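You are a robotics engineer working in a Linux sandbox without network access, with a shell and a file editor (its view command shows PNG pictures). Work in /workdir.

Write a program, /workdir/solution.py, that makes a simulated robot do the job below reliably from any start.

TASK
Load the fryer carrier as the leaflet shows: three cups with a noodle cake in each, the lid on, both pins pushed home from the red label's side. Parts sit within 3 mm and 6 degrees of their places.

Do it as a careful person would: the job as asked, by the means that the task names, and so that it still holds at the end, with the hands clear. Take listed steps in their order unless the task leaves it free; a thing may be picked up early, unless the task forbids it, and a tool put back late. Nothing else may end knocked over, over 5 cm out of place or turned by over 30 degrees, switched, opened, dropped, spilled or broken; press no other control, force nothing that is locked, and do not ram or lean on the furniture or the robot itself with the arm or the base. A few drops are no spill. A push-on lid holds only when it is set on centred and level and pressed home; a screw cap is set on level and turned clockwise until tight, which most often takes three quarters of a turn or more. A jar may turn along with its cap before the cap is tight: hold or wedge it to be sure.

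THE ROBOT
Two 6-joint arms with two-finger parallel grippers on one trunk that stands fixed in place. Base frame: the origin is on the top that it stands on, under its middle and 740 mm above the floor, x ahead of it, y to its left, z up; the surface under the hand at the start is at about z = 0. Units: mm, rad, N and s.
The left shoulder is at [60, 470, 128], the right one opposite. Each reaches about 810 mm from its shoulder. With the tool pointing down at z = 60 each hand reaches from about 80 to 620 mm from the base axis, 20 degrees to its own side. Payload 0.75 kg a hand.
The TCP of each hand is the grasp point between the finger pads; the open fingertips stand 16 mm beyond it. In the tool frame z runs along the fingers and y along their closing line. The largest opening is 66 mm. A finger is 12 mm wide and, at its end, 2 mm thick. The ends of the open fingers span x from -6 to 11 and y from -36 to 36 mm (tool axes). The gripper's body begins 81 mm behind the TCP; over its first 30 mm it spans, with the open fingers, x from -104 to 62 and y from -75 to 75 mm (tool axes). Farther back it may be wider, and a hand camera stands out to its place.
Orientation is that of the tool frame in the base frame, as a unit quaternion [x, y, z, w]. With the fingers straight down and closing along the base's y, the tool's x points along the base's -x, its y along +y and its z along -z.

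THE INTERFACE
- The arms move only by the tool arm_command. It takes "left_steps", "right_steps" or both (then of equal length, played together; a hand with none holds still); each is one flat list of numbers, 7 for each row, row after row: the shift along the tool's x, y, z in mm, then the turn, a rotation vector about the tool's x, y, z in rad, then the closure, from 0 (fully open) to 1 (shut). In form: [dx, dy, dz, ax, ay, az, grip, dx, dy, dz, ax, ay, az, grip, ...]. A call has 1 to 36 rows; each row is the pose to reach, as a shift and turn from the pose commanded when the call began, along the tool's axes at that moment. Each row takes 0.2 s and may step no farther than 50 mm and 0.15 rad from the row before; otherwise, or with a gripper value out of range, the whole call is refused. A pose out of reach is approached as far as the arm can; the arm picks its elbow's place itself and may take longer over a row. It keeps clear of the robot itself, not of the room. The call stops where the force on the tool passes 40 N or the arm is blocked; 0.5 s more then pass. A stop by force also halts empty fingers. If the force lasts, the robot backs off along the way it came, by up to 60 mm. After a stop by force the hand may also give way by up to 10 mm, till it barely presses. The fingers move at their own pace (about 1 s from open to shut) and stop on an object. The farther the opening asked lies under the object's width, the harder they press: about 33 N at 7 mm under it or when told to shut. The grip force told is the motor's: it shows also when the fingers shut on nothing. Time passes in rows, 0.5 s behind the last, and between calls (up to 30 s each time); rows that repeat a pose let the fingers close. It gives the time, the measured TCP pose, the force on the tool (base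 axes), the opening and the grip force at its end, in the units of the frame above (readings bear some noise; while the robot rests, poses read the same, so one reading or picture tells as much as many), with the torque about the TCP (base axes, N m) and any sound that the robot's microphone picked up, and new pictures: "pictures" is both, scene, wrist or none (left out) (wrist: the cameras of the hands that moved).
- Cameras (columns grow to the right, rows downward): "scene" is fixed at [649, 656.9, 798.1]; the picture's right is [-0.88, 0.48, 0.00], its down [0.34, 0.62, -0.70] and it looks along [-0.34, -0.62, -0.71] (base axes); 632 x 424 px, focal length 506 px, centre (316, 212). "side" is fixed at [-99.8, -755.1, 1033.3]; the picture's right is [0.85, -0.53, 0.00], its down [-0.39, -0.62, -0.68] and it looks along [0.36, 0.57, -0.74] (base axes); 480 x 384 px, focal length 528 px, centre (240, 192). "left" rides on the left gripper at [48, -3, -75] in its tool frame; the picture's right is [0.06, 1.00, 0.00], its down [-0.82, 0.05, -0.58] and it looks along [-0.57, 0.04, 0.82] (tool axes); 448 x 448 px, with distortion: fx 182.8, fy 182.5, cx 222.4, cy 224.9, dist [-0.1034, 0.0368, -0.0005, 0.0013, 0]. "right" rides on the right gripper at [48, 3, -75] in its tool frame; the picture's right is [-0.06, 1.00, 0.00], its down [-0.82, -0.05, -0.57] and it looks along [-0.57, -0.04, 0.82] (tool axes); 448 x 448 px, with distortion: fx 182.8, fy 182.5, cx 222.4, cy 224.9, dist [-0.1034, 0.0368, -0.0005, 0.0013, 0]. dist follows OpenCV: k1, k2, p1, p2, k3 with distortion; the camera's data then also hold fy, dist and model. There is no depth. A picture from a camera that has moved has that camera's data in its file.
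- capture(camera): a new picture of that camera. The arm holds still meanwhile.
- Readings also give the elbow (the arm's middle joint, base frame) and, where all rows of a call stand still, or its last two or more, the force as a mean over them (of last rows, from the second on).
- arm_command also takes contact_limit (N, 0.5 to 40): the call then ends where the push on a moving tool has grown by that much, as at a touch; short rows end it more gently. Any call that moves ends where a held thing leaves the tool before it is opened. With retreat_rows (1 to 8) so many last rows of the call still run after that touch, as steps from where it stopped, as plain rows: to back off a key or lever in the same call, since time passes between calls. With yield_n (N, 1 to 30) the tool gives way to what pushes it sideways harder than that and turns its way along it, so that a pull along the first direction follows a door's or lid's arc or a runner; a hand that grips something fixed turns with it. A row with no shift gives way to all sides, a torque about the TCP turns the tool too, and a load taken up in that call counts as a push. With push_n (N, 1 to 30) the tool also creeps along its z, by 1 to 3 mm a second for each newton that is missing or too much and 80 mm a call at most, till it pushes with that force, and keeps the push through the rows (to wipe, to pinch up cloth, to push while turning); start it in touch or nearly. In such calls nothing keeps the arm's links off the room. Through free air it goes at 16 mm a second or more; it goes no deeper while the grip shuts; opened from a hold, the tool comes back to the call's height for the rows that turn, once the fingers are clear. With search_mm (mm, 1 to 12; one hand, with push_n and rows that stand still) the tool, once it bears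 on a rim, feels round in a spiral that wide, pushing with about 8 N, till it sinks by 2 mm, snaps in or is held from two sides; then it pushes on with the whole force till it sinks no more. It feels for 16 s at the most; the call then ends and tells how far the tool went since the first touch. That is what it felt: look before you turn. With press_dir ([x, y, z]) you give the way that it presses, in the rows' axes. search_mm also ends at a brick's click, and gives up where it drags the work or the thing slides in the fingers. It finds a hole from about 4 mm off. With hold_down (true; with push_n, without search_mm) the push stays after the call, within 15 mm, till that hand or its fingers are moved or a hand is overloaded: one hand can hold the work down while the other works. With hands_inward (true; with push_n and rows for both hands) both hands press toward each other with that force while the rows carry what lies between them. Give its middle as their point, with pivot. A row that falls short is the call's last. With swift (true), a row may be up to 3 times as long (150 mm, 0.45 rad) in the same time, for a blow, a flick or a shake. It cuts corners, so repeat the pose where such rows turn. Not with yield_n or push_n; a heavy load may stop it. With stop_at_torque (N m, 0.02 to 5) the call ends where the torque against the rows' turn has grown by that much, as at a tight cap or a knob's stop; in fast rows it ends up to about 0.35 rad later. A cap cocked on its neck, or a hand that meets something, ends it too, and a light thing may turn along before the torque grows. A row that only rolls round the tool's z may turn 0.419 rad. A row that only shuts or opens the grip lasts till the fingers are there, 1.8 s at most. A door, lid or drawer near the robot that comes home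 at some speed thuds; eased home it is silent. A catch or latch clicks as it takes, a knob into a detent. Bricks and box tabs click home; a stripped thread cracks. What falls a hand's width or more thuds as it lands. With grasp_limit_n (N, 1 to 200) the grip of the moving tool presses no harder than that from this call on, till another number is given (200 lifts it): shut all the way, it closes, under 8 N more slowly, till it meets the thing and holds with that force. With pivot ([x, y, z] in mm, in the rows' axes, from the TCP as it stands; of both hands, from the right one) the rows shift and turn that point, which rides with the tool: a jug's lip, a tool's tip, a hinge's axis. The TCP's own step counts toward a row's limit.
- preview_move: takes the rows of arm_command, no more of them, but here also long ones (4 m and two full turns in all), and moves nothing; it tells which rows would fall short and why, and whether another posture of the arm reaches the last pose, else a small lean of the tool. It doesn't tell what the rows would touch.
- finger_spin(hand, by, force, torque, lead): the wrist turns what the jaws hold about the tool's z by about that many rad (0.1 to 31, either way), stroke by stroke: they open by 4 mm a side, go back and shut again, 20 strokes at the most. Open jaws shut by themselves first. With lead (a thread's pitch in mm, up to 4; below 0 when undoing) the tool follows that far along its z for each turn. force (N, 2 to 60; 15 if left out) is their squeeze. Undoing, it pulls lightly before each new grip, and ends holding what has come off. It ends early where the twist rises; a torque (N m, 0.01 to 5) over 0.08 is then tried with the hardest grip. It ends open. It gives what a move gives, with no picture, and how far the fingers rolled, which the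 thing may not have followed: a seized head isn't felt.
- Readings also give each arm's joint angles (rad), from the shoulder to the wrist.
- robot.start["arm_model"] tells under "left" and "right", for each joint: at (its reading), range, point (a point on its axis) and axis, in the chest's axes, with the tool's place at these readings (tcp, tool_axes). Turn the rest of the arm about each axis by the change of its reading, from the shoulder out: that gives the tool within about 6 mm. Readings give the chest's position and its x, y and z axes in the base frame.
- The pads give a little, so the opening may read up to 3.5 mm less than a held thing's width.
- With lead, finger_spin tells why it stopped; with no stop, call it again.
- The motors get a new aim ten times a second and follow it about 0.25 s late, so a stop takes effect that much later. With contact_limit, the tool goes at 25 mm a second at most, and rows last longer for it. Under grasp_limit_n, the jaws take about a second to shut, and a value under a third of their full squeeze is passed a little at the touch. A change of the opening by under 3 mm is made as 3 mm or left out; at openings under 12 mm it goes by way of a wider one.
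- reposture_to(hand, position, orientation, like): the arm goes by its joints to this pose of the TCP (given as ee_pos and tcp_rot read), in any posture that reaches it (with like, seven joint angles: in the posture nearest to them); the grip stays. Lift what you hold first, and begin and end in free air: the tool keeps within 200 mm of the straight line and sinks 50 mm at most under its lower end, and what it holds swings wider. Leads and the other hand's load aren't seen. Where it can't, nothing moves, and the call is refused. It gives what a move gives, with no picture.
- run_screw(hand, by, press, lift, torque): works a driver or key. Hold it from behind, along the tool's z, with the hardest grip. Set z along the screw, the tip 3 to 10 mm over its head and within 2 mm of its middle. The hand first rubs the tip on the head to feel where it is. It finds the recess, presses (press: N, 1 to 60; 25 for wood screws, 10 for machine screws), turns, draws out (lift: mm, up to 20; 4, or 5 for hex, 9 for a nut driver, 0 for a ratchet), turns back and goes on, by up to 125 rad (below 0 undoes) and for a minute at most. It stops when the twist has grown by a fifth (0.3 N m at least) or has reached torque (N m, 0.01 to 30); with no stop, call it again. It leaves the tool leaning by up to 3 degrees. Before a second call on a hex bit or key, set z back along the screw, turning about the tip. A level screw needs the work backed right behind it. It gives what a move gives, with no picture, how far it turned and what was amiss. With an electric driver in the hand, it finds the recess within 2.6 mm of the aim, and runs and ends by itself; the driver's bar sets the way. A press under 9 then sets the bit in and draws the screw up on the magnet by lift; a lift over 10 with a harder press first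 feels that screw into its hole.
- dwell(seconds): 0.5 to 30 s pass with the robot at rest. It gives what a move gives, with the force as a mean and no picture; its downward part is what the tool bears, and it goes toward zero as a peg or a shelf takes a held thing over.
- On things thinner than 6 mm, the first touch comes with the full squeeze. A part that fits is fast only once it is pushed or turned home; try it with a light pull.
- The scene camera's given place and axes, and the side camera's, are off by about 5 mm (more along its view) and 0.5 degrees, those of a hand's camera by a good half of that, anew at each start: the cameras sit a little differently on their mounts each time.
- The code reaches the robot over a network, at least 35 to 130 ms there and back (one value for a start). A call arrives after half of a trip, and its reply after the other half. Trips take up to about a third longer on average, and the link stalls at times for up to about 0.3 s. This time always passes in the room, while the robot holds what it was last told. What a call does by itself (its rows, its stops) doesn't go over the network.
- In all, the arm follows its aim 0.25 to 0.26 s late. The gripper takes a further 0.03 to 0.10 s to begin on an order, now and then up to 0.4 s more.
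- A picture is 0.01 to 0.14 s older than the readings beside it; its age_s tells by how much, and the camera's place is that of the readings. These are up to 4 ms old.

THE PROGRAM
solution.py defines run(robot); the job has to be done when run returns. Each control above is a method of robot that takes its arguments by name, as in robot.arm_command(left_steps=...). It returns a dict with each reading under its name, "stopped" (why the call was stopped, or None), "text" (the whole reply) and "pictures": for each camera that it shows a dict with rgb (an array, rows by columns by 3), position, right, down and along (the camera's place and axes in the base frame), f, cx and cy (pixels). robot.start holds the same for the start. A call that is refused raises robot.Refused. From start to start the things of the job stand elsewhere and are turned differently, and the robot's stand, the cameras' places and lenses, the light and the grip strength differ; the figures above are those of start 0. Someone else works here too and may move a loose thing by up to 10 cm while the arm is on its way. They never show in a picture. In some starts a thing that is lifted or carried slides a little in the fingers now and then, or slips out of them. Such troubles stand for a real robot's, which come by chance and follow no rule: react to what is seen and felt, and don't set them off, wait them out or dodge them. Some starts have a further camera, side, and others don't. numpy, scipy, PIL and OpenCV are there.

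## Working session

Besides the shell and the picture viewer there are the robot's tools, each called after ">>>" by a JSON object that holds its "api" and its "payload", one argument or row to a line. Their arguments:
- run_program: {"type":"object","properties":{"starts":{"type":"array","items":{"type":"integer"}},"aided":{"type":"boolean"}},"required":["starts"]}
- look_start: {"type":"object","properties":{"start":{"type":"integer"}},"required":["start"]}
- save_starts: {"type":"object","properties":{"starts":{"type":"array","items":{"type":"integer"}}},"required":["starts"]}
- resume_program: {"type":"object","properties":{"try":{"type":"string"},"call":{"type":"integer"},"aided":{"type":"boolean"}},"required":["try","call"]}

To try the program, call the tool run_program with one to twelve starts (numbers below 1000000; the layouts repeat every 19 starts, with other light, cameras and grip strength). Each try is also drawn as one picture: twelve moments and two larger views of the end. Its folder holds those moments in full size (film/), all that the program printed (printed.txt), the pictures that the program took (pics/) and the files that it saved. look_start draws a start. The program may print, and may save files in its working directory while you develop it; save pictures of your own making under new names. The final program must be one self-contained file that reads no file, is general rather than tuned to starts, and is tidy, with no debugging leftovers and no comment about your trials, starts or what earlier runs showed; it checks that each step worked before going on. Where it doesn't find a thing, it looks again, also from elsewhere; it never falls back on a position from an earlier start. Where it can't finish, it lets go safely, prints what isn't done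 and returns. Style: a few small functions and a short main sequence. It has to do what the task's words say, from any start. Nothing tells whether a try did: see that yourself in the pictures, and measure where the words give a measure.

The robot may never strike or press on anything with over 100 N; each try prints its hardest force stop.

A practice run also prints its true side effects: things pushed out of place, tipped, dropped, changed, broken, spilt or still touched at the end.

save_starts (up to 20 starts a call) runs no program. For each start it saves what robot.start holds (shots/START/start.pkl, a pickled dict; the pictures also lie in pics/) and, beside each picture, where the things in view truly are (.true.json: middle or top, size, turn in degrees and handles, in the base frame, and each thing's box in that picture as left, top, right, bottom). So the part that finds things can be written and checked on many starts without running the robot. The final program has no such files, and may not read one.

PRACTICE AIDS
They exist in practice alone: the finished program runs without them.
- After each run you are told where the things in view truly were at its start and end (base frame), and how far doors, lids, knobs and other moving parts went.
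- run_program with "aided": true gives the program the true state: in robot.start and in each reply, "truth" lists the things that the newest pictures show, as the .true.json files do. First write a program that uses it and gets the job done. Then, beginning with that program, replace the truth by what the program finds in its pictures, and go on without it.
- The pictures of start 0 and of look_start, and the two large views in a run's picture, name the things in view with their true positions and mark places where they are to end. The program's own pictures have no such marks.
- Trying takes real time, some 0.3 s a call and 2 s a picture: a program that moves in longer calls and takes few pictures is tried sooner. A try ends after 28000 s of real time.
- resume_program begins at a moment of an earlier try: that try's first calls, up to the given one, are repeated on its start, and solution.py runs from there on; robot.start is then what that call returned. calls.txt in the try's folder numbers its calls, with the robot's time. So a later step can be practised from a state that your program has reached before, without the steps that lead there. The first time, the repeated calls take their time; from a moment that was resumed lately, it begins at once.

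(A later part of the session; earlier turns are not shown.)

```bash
        x, y = points[..., 0] / depth, points[..., 1] / depth
        k1, k2, p1, p2 = (float(k) for k in lens.get("dist", np.zeros(5))[:4])
        r = np.minimum(x * x + y * y, 6)
        bulge = 1 + k1 * r + k2 * r * r
        u = lens["f"] * (x * bulge + 2 * p1 * x * y + p2 * (r + 2 * x * x)) + lens["cx"]
        v = lens.get("fy", lens["f"]) * (y * bulge + 2 * p2 * x * y + p1 * (r + 2 * y * y)) + lens["cy"]
        return np.stack([u, v], -1)

    def cells(self, points):
        """Rows and columns of the points' pixels; what is outside lands on the border."""
        pixel = np.clip(self.project(points) + 0.5, 0, self.size - 1).astype(int)
        return pixel[..., 1], pixel[..., 0]

    def shows(self, points):
        pixel = self.project(points)
        inside = (points[..., 2] > 15) & (pixel > 3).all(-1) & (pixel < self.size - 4).all(-1)
        return inside & ~self.masked[self.cells(points)]

    def finger_mask(self):
        mask = np.zeros(self.size[::-1], np.uint8)
        mask[340:] = 1
        ridge, tip, heel, root = FINGER
        blade = [tip, heel, root, (10, 40, -65), 1.4 * ridge - 0.4 * tip, tip]
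        knuckle = [root, (26, 7, -42), (26, 30, -42), (28, 33, -52), (25, 50, -65), root]
        for corners, side in itertools.product((blade, knuckle), (-1, 1)):
            points = (path(corners)[:, :3] + (0, self.arm.gap / 2, 0)) * (1, side, 1)
            pixels = self.project(carry(inv(self.arm.mount()), points))
            cv2.fillPoly(mask, [np.clip(pixels, -2000, 2000).astype(np.int32)], 1)
        return cv2.dilate(mask, np.ones((9, 9), np.uint8)) > 0

    def yellow(self):
        """1 where the picture has the colour of noodles or brass."""
        light, a, b = cv2.split(cv2.GaussianBlur(self.lab, (0, 0), 0.8))
        return np.clip(((b - 0.6 * abs(a + 1)) / (light + 25) - 0.1) / 0.1, 0, 1)

    def gradients(self, layer):
        if layer not in self.cache:
            if layer == "yellow":
                solid = cv2.morphologyEx(self.yellow(), cv2.MORPH_CLOSE, np.ones((5, 5), np.uint8))
                image = cv2.GaussianBlur(cv2.merge([solid * 15] * 3), (0, 0), 1.3)
            else:
                image = cv2.GaussianBlur(self.lab * np.float32([1, 2, 1.2]), (0, 0), 0.6)
            self.cache[layer] = [cv2.Sobel(image, cv2.CV_32F, k, 1 - k, scale=1 / 8) for k in (1, 0)]
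        return self.cache[layer]

    def edge_map(self, layer, blur):
        """For each pixel and each of 12 directions: how much an edge runs nearby, beyond mere clutter."""
        if (layer, 0) not in self.cache:
            gx, gy = self.gradients(layer)
            xx, xy, yy = (cv2.GaussianBlur(g.sum(2), (0, 0), 0.7) for g in (gx * gx, gx * gy, gy * gy))
            angle, size = np.arctan2(2 * xy, xx - yy) / 2, np.sqrt(np.hypot(xx - yy, 2 * xy))
            v, u = np.indices(size.shape, np.float32)
            beside = [cv2.remap(size, u + s * np.cos(angle), v + s * np.sin(angle), cv2.INTER_LINEAR)
                      for s in (-1, 1)]
            edge = (size >= np.maximum(*beside)) * (size > 0.7) * ~self.masked * size ** 2 / (size ** 2 + 4)
            away = angle[..., None] - np.arange(12, dtype=np.float32) * np.pi / 12
            self.cache[layer, 0] = edge[..., None] * np.exp(5 * np.cos(2 * away) - 5)
        if (layer, blur) not in self.cache:
            near = np.tanh(cv2.GaussianBlur(self.cache[layer, 0], (0, 0), blur) * 3 * blur)
            near -= 0.7 * near.mean(2, keepdims=True) + 0.1
            near[self.masked] = near[[0, -1]] = near[:, [0, -1]] = 0
            self.cache[layer, blur] = near
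        return self.cache[layer, blur]

    def strokes(self, pose, outline):
        """The strokes in the picture: points, pixels, normals, lengths, and how a step moves them."""
        points = carry(pose, outline[:, :3])
        pixels = self.project(points)
        along = (self.project(points + 0.05 * outline[:, 3:] @ pose[:3, :3].T) - pixels) / 0.05
        lengths = norm(along, axis=1) + 1e-9
        normals = np.c_[-along[:, 1], along[:, 0]] / lengths[:, None]
        slope = np.stack([((self.project(points + 0.05 * e) - pixels) * normals).sum(1) / 0.05
                          for e in np.eye(3)], 1)
        return points, pixels, normals, np.minimum(lengths, 6), np.c_[slope, np.cross(points, slope)]

    def edges_across(self, layer, pixels, normals, span):
        """Offsets and strengths of the edges that each normal crosses."""
        offsets = np.arange(-span, span + 0.1, 0.5)
        across = 0
        for aside in (-1.2, 0, 1.2):
            at = (pixels + aside * normals[:, ::-1] * (1, -1))[:, None] + offsets[:, None] * normals[:, None]
            gx, gy = (cv2.remap(g, at.astype(np.float32), None, cv2.INTER_CUBIC) for g in self.gradients(layer))
            across = across + (gx * normals[:, None, :1] + gy * normals[:, None, 1:]) / 3
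        size = norm(across, axis=2)
        a, b, c = size[:, :-2], size[:, 1:-1], size[:, 2:]
        peak = (b > a) & (b >= c) & (b > 0.6)
        return offsets[1:-1] + peak * (a - c) / np.minimum(a - 2 * b + c, -1e-6) / 4, peak * b ** 2 / (b ** 2 + 4)

    def rough_poses(self, outline, layer, guess, cov):
        """The best few poses of a random search around the guess."""
        outline = outline[self.shows(carry(guess, outline[:, :3]))]
        if len(outline) < 10:
            return []
        points, _, normals, _, slopes = self.strokes(guess, outline[::1 + len(outline) // 220])
        direction = np.round(np.arctan2(normals[:, 1], normals[:, 0]) / np.pi * 12).astype(int) % 12
        motion, prior = slopes.T @ slopes / len(slopes), inv(cov)

        def merit(steps, blur):
            turned = points @ Rotation.from_rotvec(steps[:, 3:]).as_matrix().transpose(0, 2, 1)
            cells = self.cells((turned + steps[:, None, :3]).astype(np.float32))
            return self.edge_map(layer, blur)[(*cells, direction)].mean(1) - 0.004 * (steps @ prior * steps).sum(1)

        steps, seeds = RANDOM.multivariate_normal(np.zeros(6), cov, 3000), [np.zeros(6)]
        for step in steps[np.argsort(-merit(steps, 4))[:300]]:
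            if len(seeds) < 12 and all((step - seed) @ motion @ (step - seed) > 9 for seed in seeds):
                seeds.append(step)
        seeds = np.array(seeds)
        for blur in (4, 4, 2.5, 2.5, 2.5, 1.5, 1.5, 1.5):
            scatter = np.linalg.cholesky(inv(motion * 8 / blur ** 2 + 4 * prior))
            trials = seeds[:, None] + RANDOM.normal(size=(len(seeds), 50, 6)) @ scatter.T
            trials[:, 0] = seeds
            merits = merit(trials.reshape(-1, 6), blur).reshape(len(seeds), -1)
            seeds = trials[np.arange(len(seeds)), merits.argmax(1)]
        return [twist(seeds[k]) @ guess for k in np.argsort(-merits.max(1))[:3]]

    def polish(self, outline_at, layer, pose, guess, cov):
        fit, prior = Fit(guess), inv(cov)
        for blur in (2, 1.4, 1, 0.8, 0.8):
            outline = outline_at(pose)
            outline = outline[self.shows(carry(pose, outline[:, :3]))]
            if len(outline) < 10:
                return Fit(guess)
            _, pixels, normals, lengths, slopes = self.strokes(pose, outline)
            offsets, strengths = self.edges_across(layer, pixels, normals, int(3 * blur + 2))
            step, so_far = np.zeros(6), step_of(pose @ inv(guess))
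            for _ in range(6):
                pull = strengths * np.exp(-0.5 * ((offsets - (slopes @ step)[:, None]) / blur) ** 2)
                total = pull.sum(1) + 1e-9
                support = total / (total + 0.25)
                weighed = slopes.T * support * lengths / (20 * blur ** 2)
                fit.information, evidence = weighed @ slopes, weighed @ ((pull * offsets).sum(1) / total)
                step = np.linalg.solve(4 * fit.information + prior, 4 * evidence - prior @ so_far)
            pose = twist(step) @ pose
        so_far = step_of(pose @ inv(guess))
        fit.pose, fit.evidence = pose, evidence - fit.information @ step
        fit.length, fit.score = lengths.sum(), support @ lengths / lengths.sum()
        fit.merit = fit.score - 0.004 * so_far @ prior @ so_far
        return fit

    def fit(self, outline_at, layer, guess, cov):
        """Fit an outline, given as a function of the pose, near a guess of known covariance."""
        starts = [guess] + self.rough_poses(outline_at(guess), layer, guess, cov)
        return max((self.polish(outline_at, layer, pose, guess, cov) for pose in starts), key=lambda f: f.merit)


class Fit:
    """A fitted pose, the share of the outline that lies on edges, and what the edges tell of the pose."""

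    def __init__(self, pose):
        self.pose, self.score, self.merit, self.length = pose, 0.0, -1.0, 0.0
        self.information, self.evidence = np.zeros((6, 6)), np.zeros(6)


E
cat > p3_belief.py <<'E'
# ---------------------------------------------------------------- what is known

class Belief:
    """A Kalman filter over the errors of the arms and the places of the things."""

    def __init__(self):
        self.state, self.cov = np.zeros(0), np.zeros((0, 0))

    def add(self, mean, deviation):
        slot = len(self.state) + np.arange(len(mean))
        self.state, self.cov = np.r_[self.state, mean], np.pad(self.cov, (0, len(mean)))
        self.loosen(slot, deviation)
        return slot

    def loosen(self, slot, deviation):
        self.cov[slot, slot] += np.square(deviation)

    def reset(self, slot, mean, deviation):
        self.state[slot] = mean
        self.cov[slot] = self.cov[:, slot] = 0
        self.loosen(slot, deviation)

    def slopes(self, seen, slots, state):
        """How the pose that seen(state) predicts moves with the state."""
        back, slopes = inv(seen(state)), np.zeros((6, len(state)))
        for k in slots:
            slopes[:, k] = step_of(seen(state + 1e-3 * (np.arange(len(state)) == k)) @ back) / 1e-3
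        return slopes

    def expected_spread(self, seen, slots, noise):
        slopes = self.slopes(seen, slots, self.state)
        return slopes @ self.cov @ slopes.T + noise

    def learn(self, seen, slots, noise, fit):
        state = self.state
        for _ in range(3):
            slopes = self.slopes(seen, slots, state)
            expected = slopes @ self.cov @ slopes.T + noise
            surprise = step_of(fit.pose @ inv(seen(state))) + slopes @ (state - self.state)
            gain = self.cov @ slopes.T @ inv(fit.information @ expected + np.eye(6))
            state = self.state + gain @ (fit.information @ surprise + fit.evidence)
        cov = self.cov - gain @ fit.information @ slopes @ self.cov
        self.state, self.cov = state, (cov + cov.T) / 2


class Thing:
    """A part that lies level on its own, rides in a hand, or sits in the carrier."""

    def __init__(self, belief, kind, pose):
        self.belief, self.kind = belief, kind
        self.slot = belief.add(np.zeros(3), np.zeros(3))
        self.put(pose, 10, 5)

    def put(self, pose, shift, degrees):
        self.holder, self.seat, self.height = None, None, self.kind.rest
        turn = 0 if self.kind in (CUP, CAKE) else np.radians(degrees)
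        self.belief.reset(self.slot, (*pose[:2, 3], yaw_of(pose)), (shift, shift, turn))

    def loosen(self, shift, degrees):
        self.belief.loosen(self.slot, (shift, shift, 0 if self.kind in (CUP, CAKE) else np.radians(degrees)))

    def attach(self, holder, seat):
        self.holder, self.seat = holder, seat

    def pose(self, state=None):
        if self.holder:
            return self.holder.pose() @ self.seat
        x, y, yaw = (self.belief.state if state is None else state)[self.slot]
        return flat(x, y, self.height, yaw)


E
cat > p4_arm.py <<'E'
# ---------------------------------------------------------------- arms

JOINTS = [0, 1, 3, 4, 5, 6]
FRICTION = np.array([2.5, 14, 7, 2, 3.5, 3.5]) / 1000
STRETCH = 596
OPEN = 66.0


class Arm:
    """Kinematics with the learnt errors, and moves that allow for the joints' friction."""

    def __init__(self, cell, side):
        self.cell, self.side, self.belief = cell, side, cell.belief
        model, chest = cell.reply["arm_model"][side], np.array(cell.reply["chest position"])
        self.zero = np.array(model["at"])[JOINTS]
        self.limits = np.array(model["range"])[JOINTS] + (0.1, -0.1)
        self.pivots = np.array(model["point"])[JOINTS] + chest
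        self.axes = np.array([axis / norm(axis) for axis in np.array(model["axis"])[JOINTS]])
        self.rest = frame(model["tcp"] + chest, turn_of(np.array(model["tool_axes"]).T))
        self.shoulder, self.wrist_length = self.pivots[1], norm(self.rest[:3, 3] - self.pivots[4])
        self.given_mount = inv(self.chain(self.joints)[0]) @ View(cell.reply["pictures"][side]).given
        degrees = np.radians([1, 1.2, 1.2, 3, 3, 3] + [0.35] * 6 + [0.4] * 3)
        self.slot = self.belief.add(np.zeros(21), np.r_[degrees, 3, 3, 3, np.radians([0.3] * 3)])
        self.play, self.opening, self.load = np.zeros(6), OPEN, None

    @property
    def joints(self):
        return np.array(self.cell.reply[self.side + "_joint angles"])[JOINTS]

    @property
    def gap(self):
        return self.cell.reply[self.side + "_finger_gap"]

    def chain(self, joints):
        """The tool's pose and the Jacobian of the ideal arm."""
        pose, axes, pivots = np.eye(4), [], []
        for axis, pivot, angle in zip(self.axes, self.pivots, joints - self.zero):
            axes.append(pose[:3, :3] @ axis)
            pivots.append(carry(pose, pivot))
            joint = frame(turn=axis * angle)
            joint[:3, 3] = pivot - joint[:3, :3] @ pivot
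            pose = pose @ joint
        pose = pose @ self.rest
        return pose, np.vstack([np.cross(axes, pose[:3, 3] - pivots).T, np.transpose(axes)])

    def error(self, joints, state=None):
        """How far the joints truly stand from their readings: offset, scale and sag."""
        learnt = (self.belief.state if state is None else state)[self.slot]
        error = learnt[:6] + learnt[6:12] * (joints - (1, 0.3, 1.3, 0, 1.5, 0.5))
        error[[1, 2, 4]] += learnt[12:15] * np.sin(np.cumsum(joints[[1, 2, 4]]))
        return error

    def tool(self, joints, state=None):
        return self.chain(joints + self.error(joints, state))[0]

    def pose(self):
        return self.tool(self.joints)

    def mount(self, state=None):
        return self.given_mount @ twist((self.belief.state if state is None else state)[self.slot[15:]])

    def bearing(self, point):
        return np.arctan2(point[1] - self.shoulder[1], point[0] - self.shoulder[0])

    def lean_into_reach(self, pose):
        """The pose with its fingers swung outward just enough to be reached, and that angle."""
        bearing = self.bearing(pose[:3, 3])
        axis = np.array((np.sin(bearing), -np.cos(bearing), 0))
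        for lean in np.radians(np.arange(0, 60, 0.5)):
            turn = frame(turn=axis * lean)[:3, :3] @ pose[:3, :3]
            if norm(pose[:3, 3] - self.wrist_length * turn[:, 2] - self.shoulder) <= STRETCH:
                return frame(pose[:3, 3], turn_of(turn)), lean
        return pose, np.inf

    def solve(self, pose, near=None):
        """Joint readings that bring the tool to the pose, or None."""
        pose = self.lean_into_reach(pose)[0]
        joints = np.array((self.bearing(pose[:3, 3]) * self.axes[0, 2], 0.2, 1.4, 0, 1.5, 0))
        if near is None:
            joints[5] = step_of(inv(self.chain(joints)[0]) @ pose)[5] * np.sign(self.chain(joints)[1][5, 5]) * -1
        else:
            joints = near + self.error(near)
        for _ in range(25):
            reached, jacobian = self.chain(joints)
            step = np.linalg.solve(jacobian, gap_between(pose, reached))
            joints = joints + step * min(1, 0.4 / (abs(step).max() + 1e-12))
            if abs(step).max() < 1e-4:
                if near is None:
                    joints[5] = (joints[5] + np.pi) % (2 * np.pi) - np.pi
                joints = joints - self.error(joints - self.error(joints))
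                return joints if (joints > self.limits[:, 0]).all() and (joints < self.limits[:, 1]).all() else None
        return None

    def lag(self, joints, play):
        """How far the command lies beyond the joints when they rest."""
        lever = abs(self.chain(joints)[1][2, 1]) / 300 - 1
        return play + np.array((0, -2 - 17 * lever, 10, 0, -18, 0)) / 1000

    def send(self, rows, **options):
        closure = float(np.clip(1 - self.opening / OPEN, 0, 1))
        numbers = [float(number) for row in rows for number in (*row, closure)]
        self.cell.reply = self.cell.robot.arm_command(**{self.side + "_steps": numbers}, **options)
        return self.cell.reply["stopped"]

    def follow(self, course, **options):
        """Run through joint readings, a row each; returns why the arm was stopped, if it was."""
        while course:
            start = before = self.joints
            play, command = self.play, start + self.lag(start, self.play)
            back, rows = inv(self.chain(command)[0]), []
            while course and len(rows) < 34 and (not rows or norm(rows[-1][3:]) < 2.4):
                joints, course = course[0], course[1:]
                play = np.clip(play + (joints - before) / 0.0012 * FRICTION, -FRICTION, FRICTION)
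                target = step_of(back @ self.chain(joints + self.lag(joints, play))[0])
                last, before = rows[-1] if rows else np.zeros(6), joints
                parts = int(max(norm((target - last)[:3]) / 48, norm((target - last)[3:]) / 0.145)) + 1
                rows += list(np.linspace(last, target, parts + 1)[1:])
            stopped = self.send(rows + rows[-1:], **options)
            self.play = np.clip(play + before - self.joints, -FRICTION, FRICTION)
            self.belief.loosen(self.slot[:6], np.radians(0.06) * np.sqrt(abs(self.joints - start)))
            if stopped:
                self.play = np.zeros(6)
                return stopped
        return None

    def slide(self, pose, pace=12.0, **options):
        """Go straight to the pose, by pace mm a row."""
        start, course = self.pose(), [self.joints]
        way = gap_between(pose, start)
        count = int(max(norm(way[:3]) / pace, norm(way[3:]) / 0.1)) + 1
        for share in np.arange(1, count + 1) / count:
            between = frame(turn=share * way[3:]) @ start
            between[:3, 3] = start[:3, 3] + share * way[:3]
            course.append(self.solve(between, course[-1]))
            if course[-1] is None:
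                raise Setback("the way is out of reach")
        return self.follow(course[1:], **options)

    def settle(self, pose, within, tries=8, point=(0, 0, 0)):
        """Go to the pose until a point of the tool is off by less than within, given along each base axis."""
        pose = self.lean_into_reach(pose)[0]
        for _ in range(tries):
            miss = carry(pose, point) - carry(self.pose(), point)
            if norm(miss / within) < 1 and norm(gap_between(pose, self.pose())[3:]) < 0.025:
                return True
            self.slide(pose)
        return False

    def set_fingers(self, opening, force=200):
        self.opening = opening
        self.send([np.zeros(6)] * 4, grasp_limit_n=force)


E
cat > p5_cell.py <<'E'
# ---------------------------------------------------------------- the robot and its table

CRUISE = 165
HAND_NOISE, FIXED_NOISE = spread(0.4, 0.1), spread(7, 0.6)
GOOD = 0.5


class Cell:
    """The robot, its latest reply, and the things around it."""

    def __init__(self, robot):
        self.robot, self.reply, self.belief, self.things = robot, robot.start, Belief(), []
        self.arms = [Arm(self, side) for side in ("left", "right")]
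        self.fixtures = [block(0, 0, 42, 42, 0, 85), block(0, 0, 22, 22, 0, 800)]
        for arm in self.arms:
            self.fixtures += [block(*arm.shoulder[:2], 100, 100, 0, 25), block(*arm.shoulder[:2], 65, 65, 0, 130)]
        self.carrier = None

    def add(self, kind, pose):
        self.things.append(Thing(self.belief, kind, pose))
        return self.things[-1]

    def capture(self, camera):
        arm = camera if isinstance(camera, Arm) else None
        name = arm.side if arm else camera
        reply = self.robot.capture(camera=name)
        self.reply = {**self.reply, **reply}
        return View(reply["pictures"][name], arm)

    def outline_of(self, thing, view):
        """The thing's outline as a function of its pose in the view, less what other things hide."""
        camera = view.camera()
        others = [(inv(other.pose()) @ camera, other.kind.blocks) for other in self.things
                  if other is not thing and (other.holder is not thing or other.kind is not CAKE)]

        def outline_at(pose):
            outline = thing.kind.outline(inv(pose)[:3, 3])
            for to_other, blocks in others:
                outline = outline[~hidden(carry(to_other @ pose, outline[:, :3]), to_other[:3, 3], blocks, 1.0)]
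            return outline
        return outline_at

    def observe(self, view, thing, shift=4, degrees=2):
        """Fit a loose thing that may have moved by so much, and learn from it; False if it isn't seen."""
        def seen(state):
            return inv(view.camera(state)) @ thing.pose(state)

        slots, noise = np.r_[view.arm.slot, thing.slot], HAND_NOISE
        guess = seen(self.belief.state)
        noise = noise + moved_spread(guess, spread((0.1, 0.1, 0.4), (0.2, 0.2, 0.05)))
        still = self.belief.expected_spread(seen, slots, noise)
        moved = still + moved_spread(guess, spread((shift, shift, 0), (0, 0, degrees)))
        fit = view.fit(self.outline_of(thing, view), thing.kind.layer, guess, moved)
        if fit.score < GOOD or fit.length < 60:
            return False
        told = fit.information @ step_of(fit.pose @ inv(guess)) + fit.evidence
        if told @ (inv(inv(moved) + fit.information) - inv(inv(still) + fit.information)) @ told > 10:
            thing.loosen(2 * shift, 2 * degrees)
        self.belief.learn(seen, slots, noise, fit)
        return True

    def measure(self, view, thing, pose, cov):
        """Fit a thing near a pose in the base frame; returns the fitted pose and its score."""
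        camera = view.camera()
        guess = inv(camera) @ pose
        fit = view.fit(self.outline_of(thing, view), thing.kind.layer, guess, moved_spread(guess, cov) + HAND_NOISE)
        return camera @ fit.pose, fit.score if fit.length > 60 else 0.0

    def clearance(self, points, ignore=()):
        room = distance_to(points, self.fixtures)
        for thing in self.things:
            if thing not in ignore:
                room = min(room, distance_to(carry(inv(thing.pose()), points), thing.kind.blocks))
        return room

    def travel(self, arm, pose):
        """Go over the things to a pose high above the table, drawing in as far as the way needs."""
        if arm.pose()[2, 3] < CRUISE - 25:
            arm.slide(raised(arm.pose(), CRUISE - arm.pose()[2, 3]), 25)
        start, goal = arm.joints, arm.solve(pose)
        if goal is None:
            raise Setback("the place is out of reach")
        points = hand_points(arm.gap)
        if arm.load:
            points = np.vstack([points, carry(arm.load.seat, arm.load.kind.points)])
        sweep = abs(goal - start)
        count = int(max(sweep[:3].max() / 0.06, (sweep[5] + sweep[0]) / 0.11, sweep.max() / 0.11)) + 2
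        shares = (1 - np.cos(np.arange(1, count + 1) / count * np.pi)) / 2
        best = None
        for draw_in in (min(0.3, 0.3 * sweep[0]), 0.5, 0.8):
            course = [start + share * (goal - start) for share in shares]
            for joints, share in zip(course, shares):
                joints[[1, 2, 4]] += draw_in * np.sin(np.pi * share) * ((-0.45, 2.0, 1.59) - joints[[1, 2, 4]])
            room = min(self.clearance(carry(arm.tool(joints), points), [arm.load]) for joints in course[::2])
            if best is None or room > best[0] + 3:
                best = room, course
            if room > 20:
                break
        stopped = arm.follow(best[1])
        if stopped:
            raise Setback(stopped)

    def park(self, arm):
        pose = hand_down((arm.shoulder[0] + 250, arm.shoulder[1], 230), 0)
        if norm(gap_between(pose, arm.pose())[:3]) > 30:
            self.travel(arm, pose)

    def take_turn(self, arm):
        for other in self.arms:
            if other is not arm:
                self.park(other)


def find_fingers(cell, arm, view):
    """Learn where the camera sits on the hand from the fingers' outline."""
    def seen(state):
        return inv(arm.mount(state))

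    view.masked[:] = False
    outline, noise = finger_outline(arm.gap), spread(0.3, 0.02)
    cov = cell.belief.expected_spread(seen, arm.slot, noise)
    fit = view.fit(lambda pose: outline, "plain", seen(None), cov)
    if fit.score > 0.65:
        cell.belief.learn(seen, arm.slot, noise, fit)
    return fit.score > 0.65


E
cd /workdir; cat > dev.py <<'E'
# ---- development aids
import pickle, time as _time
REC=[]; OVER=[0]
class Tap:
    def __init__(s,robot): s.robot=robot; s.start=robot.start; s.Refused=robot.Refused; s.n=0; REC.append(('start',{},robot.start))
    def __getattr__(s,name):
        f=getattr(s.robot,name)
        def call(**k):
            r=f(**k); s.n+=1; REC.append((name,k,r))
            x=[l for l in r['text'].split('\n') if not l.startswith(('left_','right_','chest','time','truth','left joints','right joints','pictures'))]
            if x or r['stopped']: print('   [%d]'%s.n,r['stopped'],x)
            return r
        return call
np.set_printoptions(precision=1,suppress=True,linewidth=200)
def show(e): return '%s %s'%(np.round(e[:3],1),np.round(np.degrees(e[3:]),1))
_fit=View.fit
def fit_logged(self,outline_at,layer,guess,cov):
    f=_fit(self,outline_at,layer,guess,cov)
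    import inspect; fr=inspect.stack()[1]; th=fr.frame.f_locals.get('thing'); name=th.kind.name if th else fr.function
    cam=self.camera(); OVER[0]+=1
    print('  fit %d [%d] %s %s score %.2f len %d moved %s at %s'%(OVER[0],len(REC)-1,fr.function,name,f.score,f.length,show(gap_between(cam@f.pose,cam@guess)),np.round((cam@f.pose)[:3,3],1)))
    im=cv2.resize(self.picture['rgb'],None,fx=2,fy=2,interpolation=cv2.INTER_CUBIC)
    m=cv2.resize(self.masked.astype(np.uint8),None,fx=2,fy=2); im[(cv2.morphologyEx(m,cv2.MORPH_GRADIENT,np.ones((2,2),np.uint8))>0)]=(0,120,255)
    o=outline_at(f.pose); X=carry(f.pose,o[:,:3])
    for u in self.project(X[self.shows(X)]): cv2.circle(im,tuple(int(v) for v in np.round(u*2+.5)),1,(255,0,255),-1)
    cv2.putText(im,'%d %s %.2f'%(OVER[0],name,f.score),(5,25),0,.8,(255,255,0),2)
    import os; os.makedirs('ov',exist_ok=True); cv2.imwrite('ov/%03d.jpg'%OVER[0],im[:700,:,::-1] if self.arm else im[:,:,::-1])
    return f
View.fit=fit_logged
def truth_pose(t):
    n=t['name']; c=np.array(t['centre']); a=np.radians(t['yaw'])
    if 'fryer' in n: return CARRIER,flat(c[0],c[1],0,a+np.pi/2)@flat(-74.5,0)
    if 'cup' in n: return CUP,flat(c[0],c[1],c[2]-23)
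    if 'noodle' in n: return CAKE,flat(c[0],c[1],c[2]-18)
    if 'lid' in n: return LID,flat(c[0],c[1],c[2]-15.5,a+np.pi/2)
    if 'pin' in n: return PIN,flat(c[0],c[1],c[2],a+np.pi/2)@flat(-17,0)
    return None,None
_run=run
def run(robot):
    try: _run(Tap(robot))
    finally: pickle.dump(REC,open('rec.pkl','wb'))
E
cat > exp.py <<'E'
def calibrate(cell, arm):
    cell.take_turn(arm)
    centre = cell.carrier.pose()[:3, 3]
    bearing = arm.bearing(centre)
    out = np.array((np.cos(bearing), np.sin(bearing), 0))
    reach = norm((centre - arm.shoulder)[:2])
    for back, aside, height, yaw, pitch in ((30, 0, 200, 0, 0), (10, 30, 150, 1.2, 0), (10, -30, 150, -1.2, 0), (110, 0, 145, 0, 0.3), (50, 0, 145, 0.4, -0.1)):
        point = arm.shoulder * (1, 1, 0) + out * min(reach - back, 570 - back) + aside * np.cross((0, 0, 1), out) + (0, 0, height)
        cell.travel(arm, hand_down(point, bearing + yaw, pitch))
        cell.observe(cell.capture(arm), cell.carrier, 1, 0.5)
    x=cell.belief.state[arm.slot]; print(arm.side,np.degrees(x[:15]),x[15:18])

def pick(cell, arm, thing, grasp, force, opening=OPEN):
    cell.take_turn(arm)
    cell.travel(arm, raised(grasp(), CRUISE - grasp()[2, 3]))
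    if opening != arm.opening: arm.set_fingers(opening)
    cell.observe(cell.capture(arm), thing, 10, 6)
    top = 55 if thing.kind is not PIN else 40
    arm.slide(raised(grasp(), top), 20)
    cell.observe(cell.capture(arm), thing)
    print('settled',arm.settle(raised(grasp(), top-15), (1.5,1.5,4)))
    arm.slide(grasp(), 10)
    print('at grasp',show(gap_between(arm.pose(),grasp())),arm.settle(grasp(),(2,2,2),3),show(gap_between(arm.pose(),grasp())))
    arm.set_fingers(0, force)
    print('gap',arm.gap,cell.reply[arm.side+'_finger_force'])
    arm.send([np.zeros(6)]*2); print('gap',arm.gap,cell.reply[arm.side+'_finger_force'])
    seat = inv(arm.pose()) @ thing.pose()
    seat[1,3]=0
    thing.attach(arm, seat); arm.load = thing
    arm.slide(raised(arm.pose(), 80), 15)
    check(cell,arm,cell.capture(arm))

def check(cell,arm,view):
    thing=arm.load
    pose,score=cell.measure(view,thing,thing.pose(),spread(1.5,1.5))
    print('in hand',show(gap_between(inv(arm.pose())@pose,thing.seat)),arm.gap)
    if score>GOOD and thing.kind is not CAKE: thing.seat=inv(arm.pose())@pose

def place(cell, arm, seat, lift, drop=0, opening=OPEN, aside=0):
    thing=arm.load
    goal=lambda: cell.carrier.pose()@seat@inv(thing.seat)
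    a=goal()@flat(0,aside)
    cell.travel(arm, raised(a, CRUISE - goal()[2,3]))
    v=cell.capture(arm); cell.observe(v,cell.carrier); check(cell,arm,v)
    arm.slide(raised(goal(),lift+10),15)
    v=cell.capture(arm); cell.observe(v,cell.carrier); check(cell,arm,v)
    print('settled',arm.settle(raised(goal(),lift),(.8,.8,3),10),show(gap_between(arm.pose(),goal())))
    arm.slide(raised(goal(),drop),5)
    print('placed',show(gap_between(arm.pose(),goal())),cell.reply[arm.side+'_force'])
    cell.capture(arm)
    arm.set_fingers(opening)
    thing.attach(cell.carrier,seat); arm.load=None
    arm.slide(raised(arm.pose(),70),15)
    cell.carrier.loosen(3,1)
    v=cell.capture(arm); cell.observe(v,cell.carrier)
    pose,score=cell.measure(v,thing,thing.pose(),spread(2,2))
    print('seated',show(gap_between(inv(cell.carrier.pose())@pose,seat)))
    print([(t['name'][-7:],t['centre'],t['tilt']) for t in cell.reply['truth'] if t['centre'][2]>24])

def run(robot):
    cell=Cell(robot); left,right=cell.arms
    for t in robot.start['truth']:
        k,p=truth_pose(t)
        if k: cell.add(k,p)
    of=lambda k:[t for t in cell.things if t.kind is k]
    cell.carrier=of(CARRIER)[0]
    for arm in cell.arms: find_fingers(cell,arm,View(robot.start['pictures'][arm.side],arm))
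    calibrate(cell,right); calibrate(cell,left)
    for cup,y in zip(of(CUP),WELLS):
        b=left.bearing(cup.pose()[:3,3]); 
        pick(cell,left,cup,lambda: hand_down(cup.pose()[:3,3]+(0,0,42),b,.12)@flat(-3,0),12)
        place(cell,left,flat(0,y,FLOOR,-1.3-b),21,-1)
    for cake,y in zip(of(CAKE),WELLS):
        b=right.bearing(cake.pose()[:3,3]); 
        pick(cell,right,cake,lambda: hand_down(cake.pose()[:3,3]+(0,0,36),b,.1 if y<0 else .35)@flat(-3,0),4)
        place(cell,right,flat(0,y,FLOOR+2,1.2-b),50,24,56)
    lid=of(LID)[0]
    pick(cell,left,lid,lambda: lid.pose()@hand_down((0,0,26),np.pi/2)@flat(-3,0),30,45)
    place(cell,left,flat(0,0,FLOOR+46,np.pi),31,-1,40,70)
    pin=of(PIN)[0]
    pick(cell,left,pin,lambda: pin.pose()@hand_down((0,0,10),0)@flat(-4,0),200,45)
    cell.capture('scene')
E
cat > build.sh <<'E'
#!/bin/bash
cd /workdir; cat src/p*.py "$@" > solution.py; python3 -c "import ast;ast.parse(open('solution.py').read())"
E
chmod +x build.sh; ./build.sh exp.py dev.py
python3 - <<'E'
import sys; sys.path.insert(0,'/workdir')
import solution as S, numpy as np
from tools import load
class R: start=load(0)
c=S.Cell(R)
for a in c.arms:
    print(S.find_fingers(c,a,S.View(R.start['pictures'][a.side],a)), S.show(S.gap_between(a.mount(),a.given_mount)))
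    for yaw in (0,1,2,3,-1,-2,-3):
        T=S.hand_down((330,a.shoulder[1]*.2,100),yaw,.2); q=a.solve(T); print(yaw,q, None if q is None else S.gap_between(a.tool(q),T))
E
```

```text
  fit 1 [-1] find_fingers find_fingers score 0.78 len 380 moved [-1.2 -0.8 -1.1] [-0.2 -0.1 -0.4] at [281.3  66.7 278. ]
True [-1.3  0.7 -1.1] [-0.   0.  -0.2]
0 [ 1.   0.3  1.6 -0.2  1.1  1.1] [-0.  0. -0. -0. -0.  0.]
1 [ 1.   0.5  1.4 -0.2  1.4  2.1] [-0.  0. -0. -0.  0.  0.]
2 None None
3 [ 0.9  0.5  1.3  0.1  1.5 -2.4] [-0.  0. -0.  0. -0. -0.]
-1 [ 0.9  0.3  1.6  0.   1.  -0.1] [-0.  0. -0.  0. -0.  0.]
-2 [ 0.9  0.4  1.5  0.2  1.2 -1.2] [-0.  0. -0. -0. -0. -0.]
-3 [ 0.9  0.5  1.3  0.2  1.4 -2.2] [-0.  0. -0.  0. -0. -0.]
  fit 2 [-1] find_fingers find_fingers score 0.79 len 403 moved [-3.1 -3.1  1. ] [0.1 0.1 0.1] at [ 270.6 -228.6  304.8]
True [-3.   3.1  0.9] [ 0. -0. -0.]
0 [ 1.   0.3  1.6 -0.2  1.1  1.1] [-0. -0. -0.  0. -0. -0.]
1 [ 0.9  0.3  1.6  0.   1.  -0.1] [-0. -0. -0. -0. -0. -0.]
2 [ 0.9  0.4  1.5  0.2  1.2 -1.2] [-0. -0. -0.  0. -0.  0.]
3 [ 0.9  0.5  1.3  0.2  1.4 -2.2] [-0. -0. -0. -0. -0.  0.]
-1 [ 1.   0.5  1.4 -0.2  1.4  2.1] [-0. -0. -0.  0.  0. -0.]
-2 None None
-3 [ 0.9  0.5  1.3  0.1  1.5 -2.4] [-0. -0. -0. -0. -0.  0.]
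```

```bash
cd /workdir && ls && wc -l src/*.py exp.py dev.py && cat src/p0_geometry.py src/p1_shapes.py
```

```text
a1.py
a2.py
a3.py
a4.py
a5.py
a6.py
a7.py
a8.py
build.sh
dev.py
ex2.py
exp.py
fits.pkl
fr.pkl
gc.pkl
gf.pkl
kin.py
ov
pics
runs
shots
solution.py
src
start0
tools.py
v
vis.py
   79 src/p0_geometry.py
  182 src/p1_shapes.py
  175 src/p2_view.py
   71 src/p3_belief.py
  153 src/p4_arm.py
  127 src/p5_cell.py
   82 exp.py
   41 dev.py
  910 total
"""Load the fryer carrier: three cups, a cake in each, the lid, both pins.

Every part is a wire model that is fitted to the edges in the pictures. The fits feed one
Kalman filter, which holds the parts' places and the errors of the arms and their cameras.
Units are mm and rad; poses are 4 x 4 matrices.
"""
import itertools

import cv2
import numpy as np
from numpy.linalg import inv, norm
from scipy.spatial.transform import Rotation

RANDOM = np.random.default_rng(0)


class Setback(Exception):
    """A step did not work out."""


# ---------------------------------------------------------------- poses

def frame(shift=(0, 0, 0), turn=(0, 0, 0)):
    pose = np.eye(4)
    pose[:3, :3] = cv2.Rodrigues(np.array(turn, float))[0]
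    pose[:3, 3] = shift
    return pose


def flat(x, y, z=0, yaw=0):
    return frame((x, y, z), (0, 0, yaw))


def twist(step):
    return frame(step[:3], step[3:])


def turn_of(pose):
    return Rotation.from_matrix(pose[:3, :3]).as_rotvec()


def step_of(pose):
    return np.r_[pose[:3, 3], turn_of(pose)]


def gap_between(pose, start):
    """Shift and turn from start to pose, in the outer frame's axes."""
    return np.r_[pose[:3, 3] - start[:3, 3], turn_of(pose @ inv(start))]


def carry(pose, points):
    return np.asarray(points) @ pose[:3, :3].T + pose[:3, 3]


def raised(pose, height):
    return flat(0, 0, height) @ pose


def yaw_of(pose):
    return np.arctan2(pose[1, 0], pose[0, 0])


def spread(shift, degrees):
    """Covariance of a pose that is unsure by so many mm and degrees along and about each axis."""
    return np.diag(np.r_[np.broadcast_to(shift, 3), np.radians(np.broadcast_to(degrees, 3))] ** 2)


def moved_spread(pose, cov):
    """A covariance of steps in a thing's own frame, as one of steps in the outer frame."""
    turn = pose[:3, :3]
    change = np.block([[turn, np.cross(pose[:3, 3], turn.T).T], [np.zeros((3, 3)), turn]])
    return change @ cov @ change.T


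def hand_down(point, yaw, pitch=0):
    """Fingers down at a point, the camera looking along yaw, the tips swung forward by pitch."""
    return flat(*point, yaw) @ frame(turn=(0, np.pi - pitch, 0))


# ---------------------------------------------------------------- shapes
# An outline is an array of short strokes: the middle of each, then its direction times its length.

WELLS, POSTS = (-68, 0, 68), (-112, 112)
FLOOR, DECK, POST_TOP, HOLE = 7.6, 23, 79.4, 67.5
CUP_HEIGHT, CAKE_HEIGHT, PIN_HEAD, PIN_TIP = 46, 36, 12, 46
FINGER = np.array([(15.4, 20.9, -23.4), (8.4, 0.27, 16.1), (-1.55, 0.07, 15.4), (-27, 7.1, -53.9)])


def path(corners, stroke=3.0):
    parts = []
    for a, b in itertools.pairwise(np.array(corners, float)):
        count = max(1, round(norm(b - a) / stroke))
        middles = a + np.outer((np.arange(count) + 0.5) / count, b - a)
        parts.append(np.c_[middles, np.tile((b - a) / count, (count, 1))])
    return np.vstack(parts)


def rectangle(x, y, z, half_x, half_y, stroke=3.0):
    signs = ((1, 1), (1, -1), (-1, -1), (-1, 1), (1, 1))
    return path([(x + a * half_x, y + b * half_y, z) for a, b in signs], stroke)


def circle(centre, radius, axis=(0, 0, 1), count=56):
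    u = np.cross(axis, (0, 1, 0)) / norm(axis)
    v = np.cross(axis, u) / norm(axis)
    angle = np.arange(count)[:, None] * 2 * np.pi / count
    return np.c_[centre + radius * (np.cos(angle) * u + np.sin(angle) * v),
                 2 * np.pi * radius / count * (np.cos(angle) * v - np.sin(angle) * u)]


def flanks(a, b, radius, eye, end_radius=None):
    """The two lines that bound a rod as seen from eye."""
    a, b = np.array(a, float), np.array(b, float)
    axis = (b - a) / norm(b - a)
    toward = eye - a - axis * ((eye - a) @ axis)
    cos = min(radius / norm(toward), 0.99)
    toward /= norm(toward)
    sides = [cos * toward + s * np.sqrt(1 - cos ** 2) * np.cross(axis, toward) for s in (-1, 1)]
    return np.vstack([path([a + radius * s, b + (end_radius or radius) * s], 2.5) for s in sides])


def rod(a, b, radius, eye):
    parts = [flanks(a, b, radius, eye)]
    for end, outward in ((a, np.subtract(a, b)), (b, np.subtract(b, a))):
        rim = circle(np.array(end), radius, outward, round(2 * radius))
        sight = eye - rim[:, :3]
        parts.append(rim[(sight @ outward > 0) | ((sight * (rim[:, :3] - end)).sum(1) > 0)])
    return np.vstack(parts)


def block(x, y, half_x, half_y, low, high):
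    return (x - half_x, y - half_y, low), (x + half_x, y + half_y, high)


def drum(radius, low, high):
    return [block(0, 0, radius * np.cos(a), radius * np.sin(a), low, high) for a in (0.3, 0.62, 0.95, 1.27)]


def hidden(points, eye, blocks, margin):
    """Which points have one of the blocks, grown by margin, between them and the eye."""
    blocks = np.array(blocks, float)[:, :, None]
    sight = eye - points + 1e-9
    a, b = (blocks[:, 0] - margin - points) / sight, (blocks[:, 1] + margin - points) / sight
    enter, leave = np.minimum(a, b).max(2), np.maximum(a, b).min(2)
    return ((leave > np.maximum(enter, 0)) & (enter < 1)).any(0)


def distance_to(points, blocks):
    blocks = np.array(blocks, float)[:, :, None]
    beyond = np.maximum(blocks[:, 0] - points, points - blocks[:, 1])
    return (norm(np.maximum(beyond, 0), axis=2) + np.minimum(beyond.max(2), 0)).min()


def corners_of(blocks, spacing=35):
    grids = [itertools.product(*[np.linspace(a, b, int((b - a) / spacing) + 2) for a, b in zip(*one)])
             for one in blocks]
    return np.array([point for grid in grids for point in grid])


def unhidden(outline, eye, blocks):
    return outline[~hidden(outline[:, :3], eye, blocks, -0.15)]


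CARRIER_BODY = [block(0, 0, 42, 130, FLOOR - 3, FLOOR), block(0, 0, 42, 104.2, FLOOR, DECK),
                *[block(0, y, 8, 8, FLOOR, POST_TOP - 4.2) for y in POSTS],
                *[block(0, y, 5.1, 5.1, FLOOR, POST_TOP) for y in POSTS]]
CARRIER_HANDLE = [block(80, 0, 38, 42, 10, 35), block(133, 0, 22, 12, 27, 67), block(170, 0, 20, 12, 48, 86)]
KNOB = [block(0, 0, 7.7, 28.7, 4, 31)]


def carrier_outline(eye):
    """x runs from the label's side to the handle, y along the wells."""
    plate = rectangle(0, 0, FLOOR, 42, 130)
    parts = [plate[abs(plate[:, 1]) > 104], rectangle(0, 0, DECK, 42, 104.2),
             rod((116.4, 0, 38), (183.3, 0, 75.7), 12.1, eye)]
    parts += [circle(np.array((0, y, DECK)), 28.6) for y in WELLS]
    for y in POSTS:
        side = np.sign(y)
        parts += [rectangle(0, y, POST_TOP, 5.1, 5.1, 2), rectangle(0, y, POST_TOP - 4.2, 8, 8, 2),
                  flanks((42, 40 * side, 13), (73.5, 40 * side, 13), 2, eye),
                  flanks((73.5, 40 * side, 13), (116.4, 12 * side, 38), 2, eye)]
        for x in (-8, 8):
            parts.append(circle(np.array((x, y, HOLE)), 3.3, (1, 0, 0), 14))
            parts += [path([(x, y + d, FLOOR), (x, y + d, POST_TOP - 4.2)]) for d in (-8, 8)]
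    return unhidden(np.vstack(parts), eye, CARRIER_BODY)


def cup_outline(eye):
    top = np.array((0, 0, CUP_HEIGHT))
    foot, floor = circle(np.array((0, 0, 1.5)), 27.3), circle(np.array((0, 0, 3.5)), 24.8)
    through_top = floor[:, :2] + (eye[:2] - floor[:, :2]) * (CUP_HEIGHT - 3.5) / (eye[2] - 3.5)
    parts = [circle(top, 28.1), circle(top, 25.8), floor[norm(through_top, axis=1) < 24.5],
             foot[(foot[:, :2] * (eye[:2] - foot[:, :2])).sum(1) > 0]]
    if norm(eye[:2]) > 35:
        parts.append(flanks((0, 0, 3), (0, 0, 42), 28.1, eye))
    return np.vstack(parts)


def cake_outline(eye):
    """Only what bounds the cake against its ground: it has no sharp edges of its own."""
    top, foot = circle(np.array((0, 0, CAKE_HEIGHT - 2)), 21.5), circle(np.array((0, 0, 2)), 21.5)
    facing = (top[:, :2] * (eye[:2] - top[:, :2])).sum(1) > 0
    sides = [flanks((0, 0, 2), (0, 0, CAKE_HEIGHT - 2), 21.5, eye)] if facing.any() else []
    return np.vstack([top[~facing], foot[facing], *sides])


def lid_outline(eye):
    """y runs along the lid."""
    parts = [rectangle(0, 0, 4, 31.9, 129), rectangle(0, 0, 4, 24.6, 93.8), rectangle(0, 0, 31, 7.7, 28.7, 2),
             rectangle(0, 0, 5.5, 7.7, 28.7, 2), *[rectangle(0, y, 4, 9, 9, 2) for y in POSTS]]
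    parts += [path([(x, y, 5.5), (x, y, 31)]) for x in (-7.7, 7.7) for y in (-28.7, 28.7)]
    return unhidden(np.vstack(parts), eye, KNOB)


def pin_outline(eye):
    """x runs from the middle of the eight-sided head to the tip."""
    angle = np.pi / 8 + np.arange(9) * np.pi / 4
    corner = 9.6 * np.c_[0 * angle, np.cos(angle), np.sin(angle)]
    facing = ((eye - corner[:8]) * (corner[:8] + corner[1:])).sum(1) > 0
    half = np.array((PIN_HEAD - 0.3, 0, 0))
    shank = np.vstack([flanks(half, (PIN_TIP - 5, 0, 0), 2.4, eye),
                       flanks((PIN_TIP - 5, 0, 0), (PIN_TIP, 0, 0), 2.4, eye, 0.8),
                       path([(PIN_TIP, -0.8, 0), (PIN_TIP, 0.8, 0)])])
    parts = [unhidden(shank, eye, [block(0, 0, PIN_HEAD, 8, -8, 8)])]
    for k in range(8):
        if facing[k] or facing[k - 1]:
            parts.append(path([corner[k] - half, corner[k] + half], 2.5))
        parts += [path(corner[k:k + 2] + s * half, 2.5) for s in (-1, 1) if facing[k] != (s * eye[0] > PIN_HEAD)]
    return np.vstack(parts)


def finger_outline(gap):
    ridge, tip, heel, root = FINGER
    one = path([0.6 * ridge + 0.4 * tip, tip, heel, 0.15 * heel + 0.85 * root], 1.5) + (0, gap / 2, 0, 0, 0, 0)
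    return np.vstack([one, one * (1, -1, 1, 1, -1, 1)])


def hand_points(gap):
    """Points on the outside of the gripper, in its tool frame."""
    ridge, tip, heel, root = FINGER
    rims = path([(27, 30, -50), ridge, tip + (0, 2, 0), heel + (0, 2, 0), (-12, 20, -23), (-27, 30, -54)], 8)
    one = np.vstack([rims, path([(25, 7, -45), tip, heel, root], 8)])[:, :3] + (0, gap / 2, 0)
    body = corners_of([((-104, -75, -111), (62, 75, -81)), ((30, -22, -95), (70, 22, -65))], 22)
    return np.vstack([one, one * (1, -1, 1), body])


class Kind:
    """A sort of part: its outline, the blocks that it fills, and the height of its origin at rest."""

    def __init__(self, name, outline, blocks, rest=0.0, layer="plain"):
        self.name, self.outline, self.blocks, self.rest, self.layer = name, outline, blocks, rest, layer
        self.points = corners_of(blocks)


CARRIER = Kind("carrier", carrier_outline, CARRIER_BODY + CARRIER_HANDLE)
CUP = Kind("cup", cup_outline, drum(28, 0, CUP_HEIGHT))
CAKE = Kind("cake", cake_outline, drum(22.5, 0, CAKE_HEIGHT), 4, "yellow")
LID = Kind("lid", lid_outline, KNOB + [block(0, 0, 32, 129, 0, 4)])
PIN = Kind("pin", pin_outline, [block(0, 0, PIN_HEAD, 9, -9, 9), block(29, 0, 17, 2.5, -2.5, 2.5)], 9)
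```

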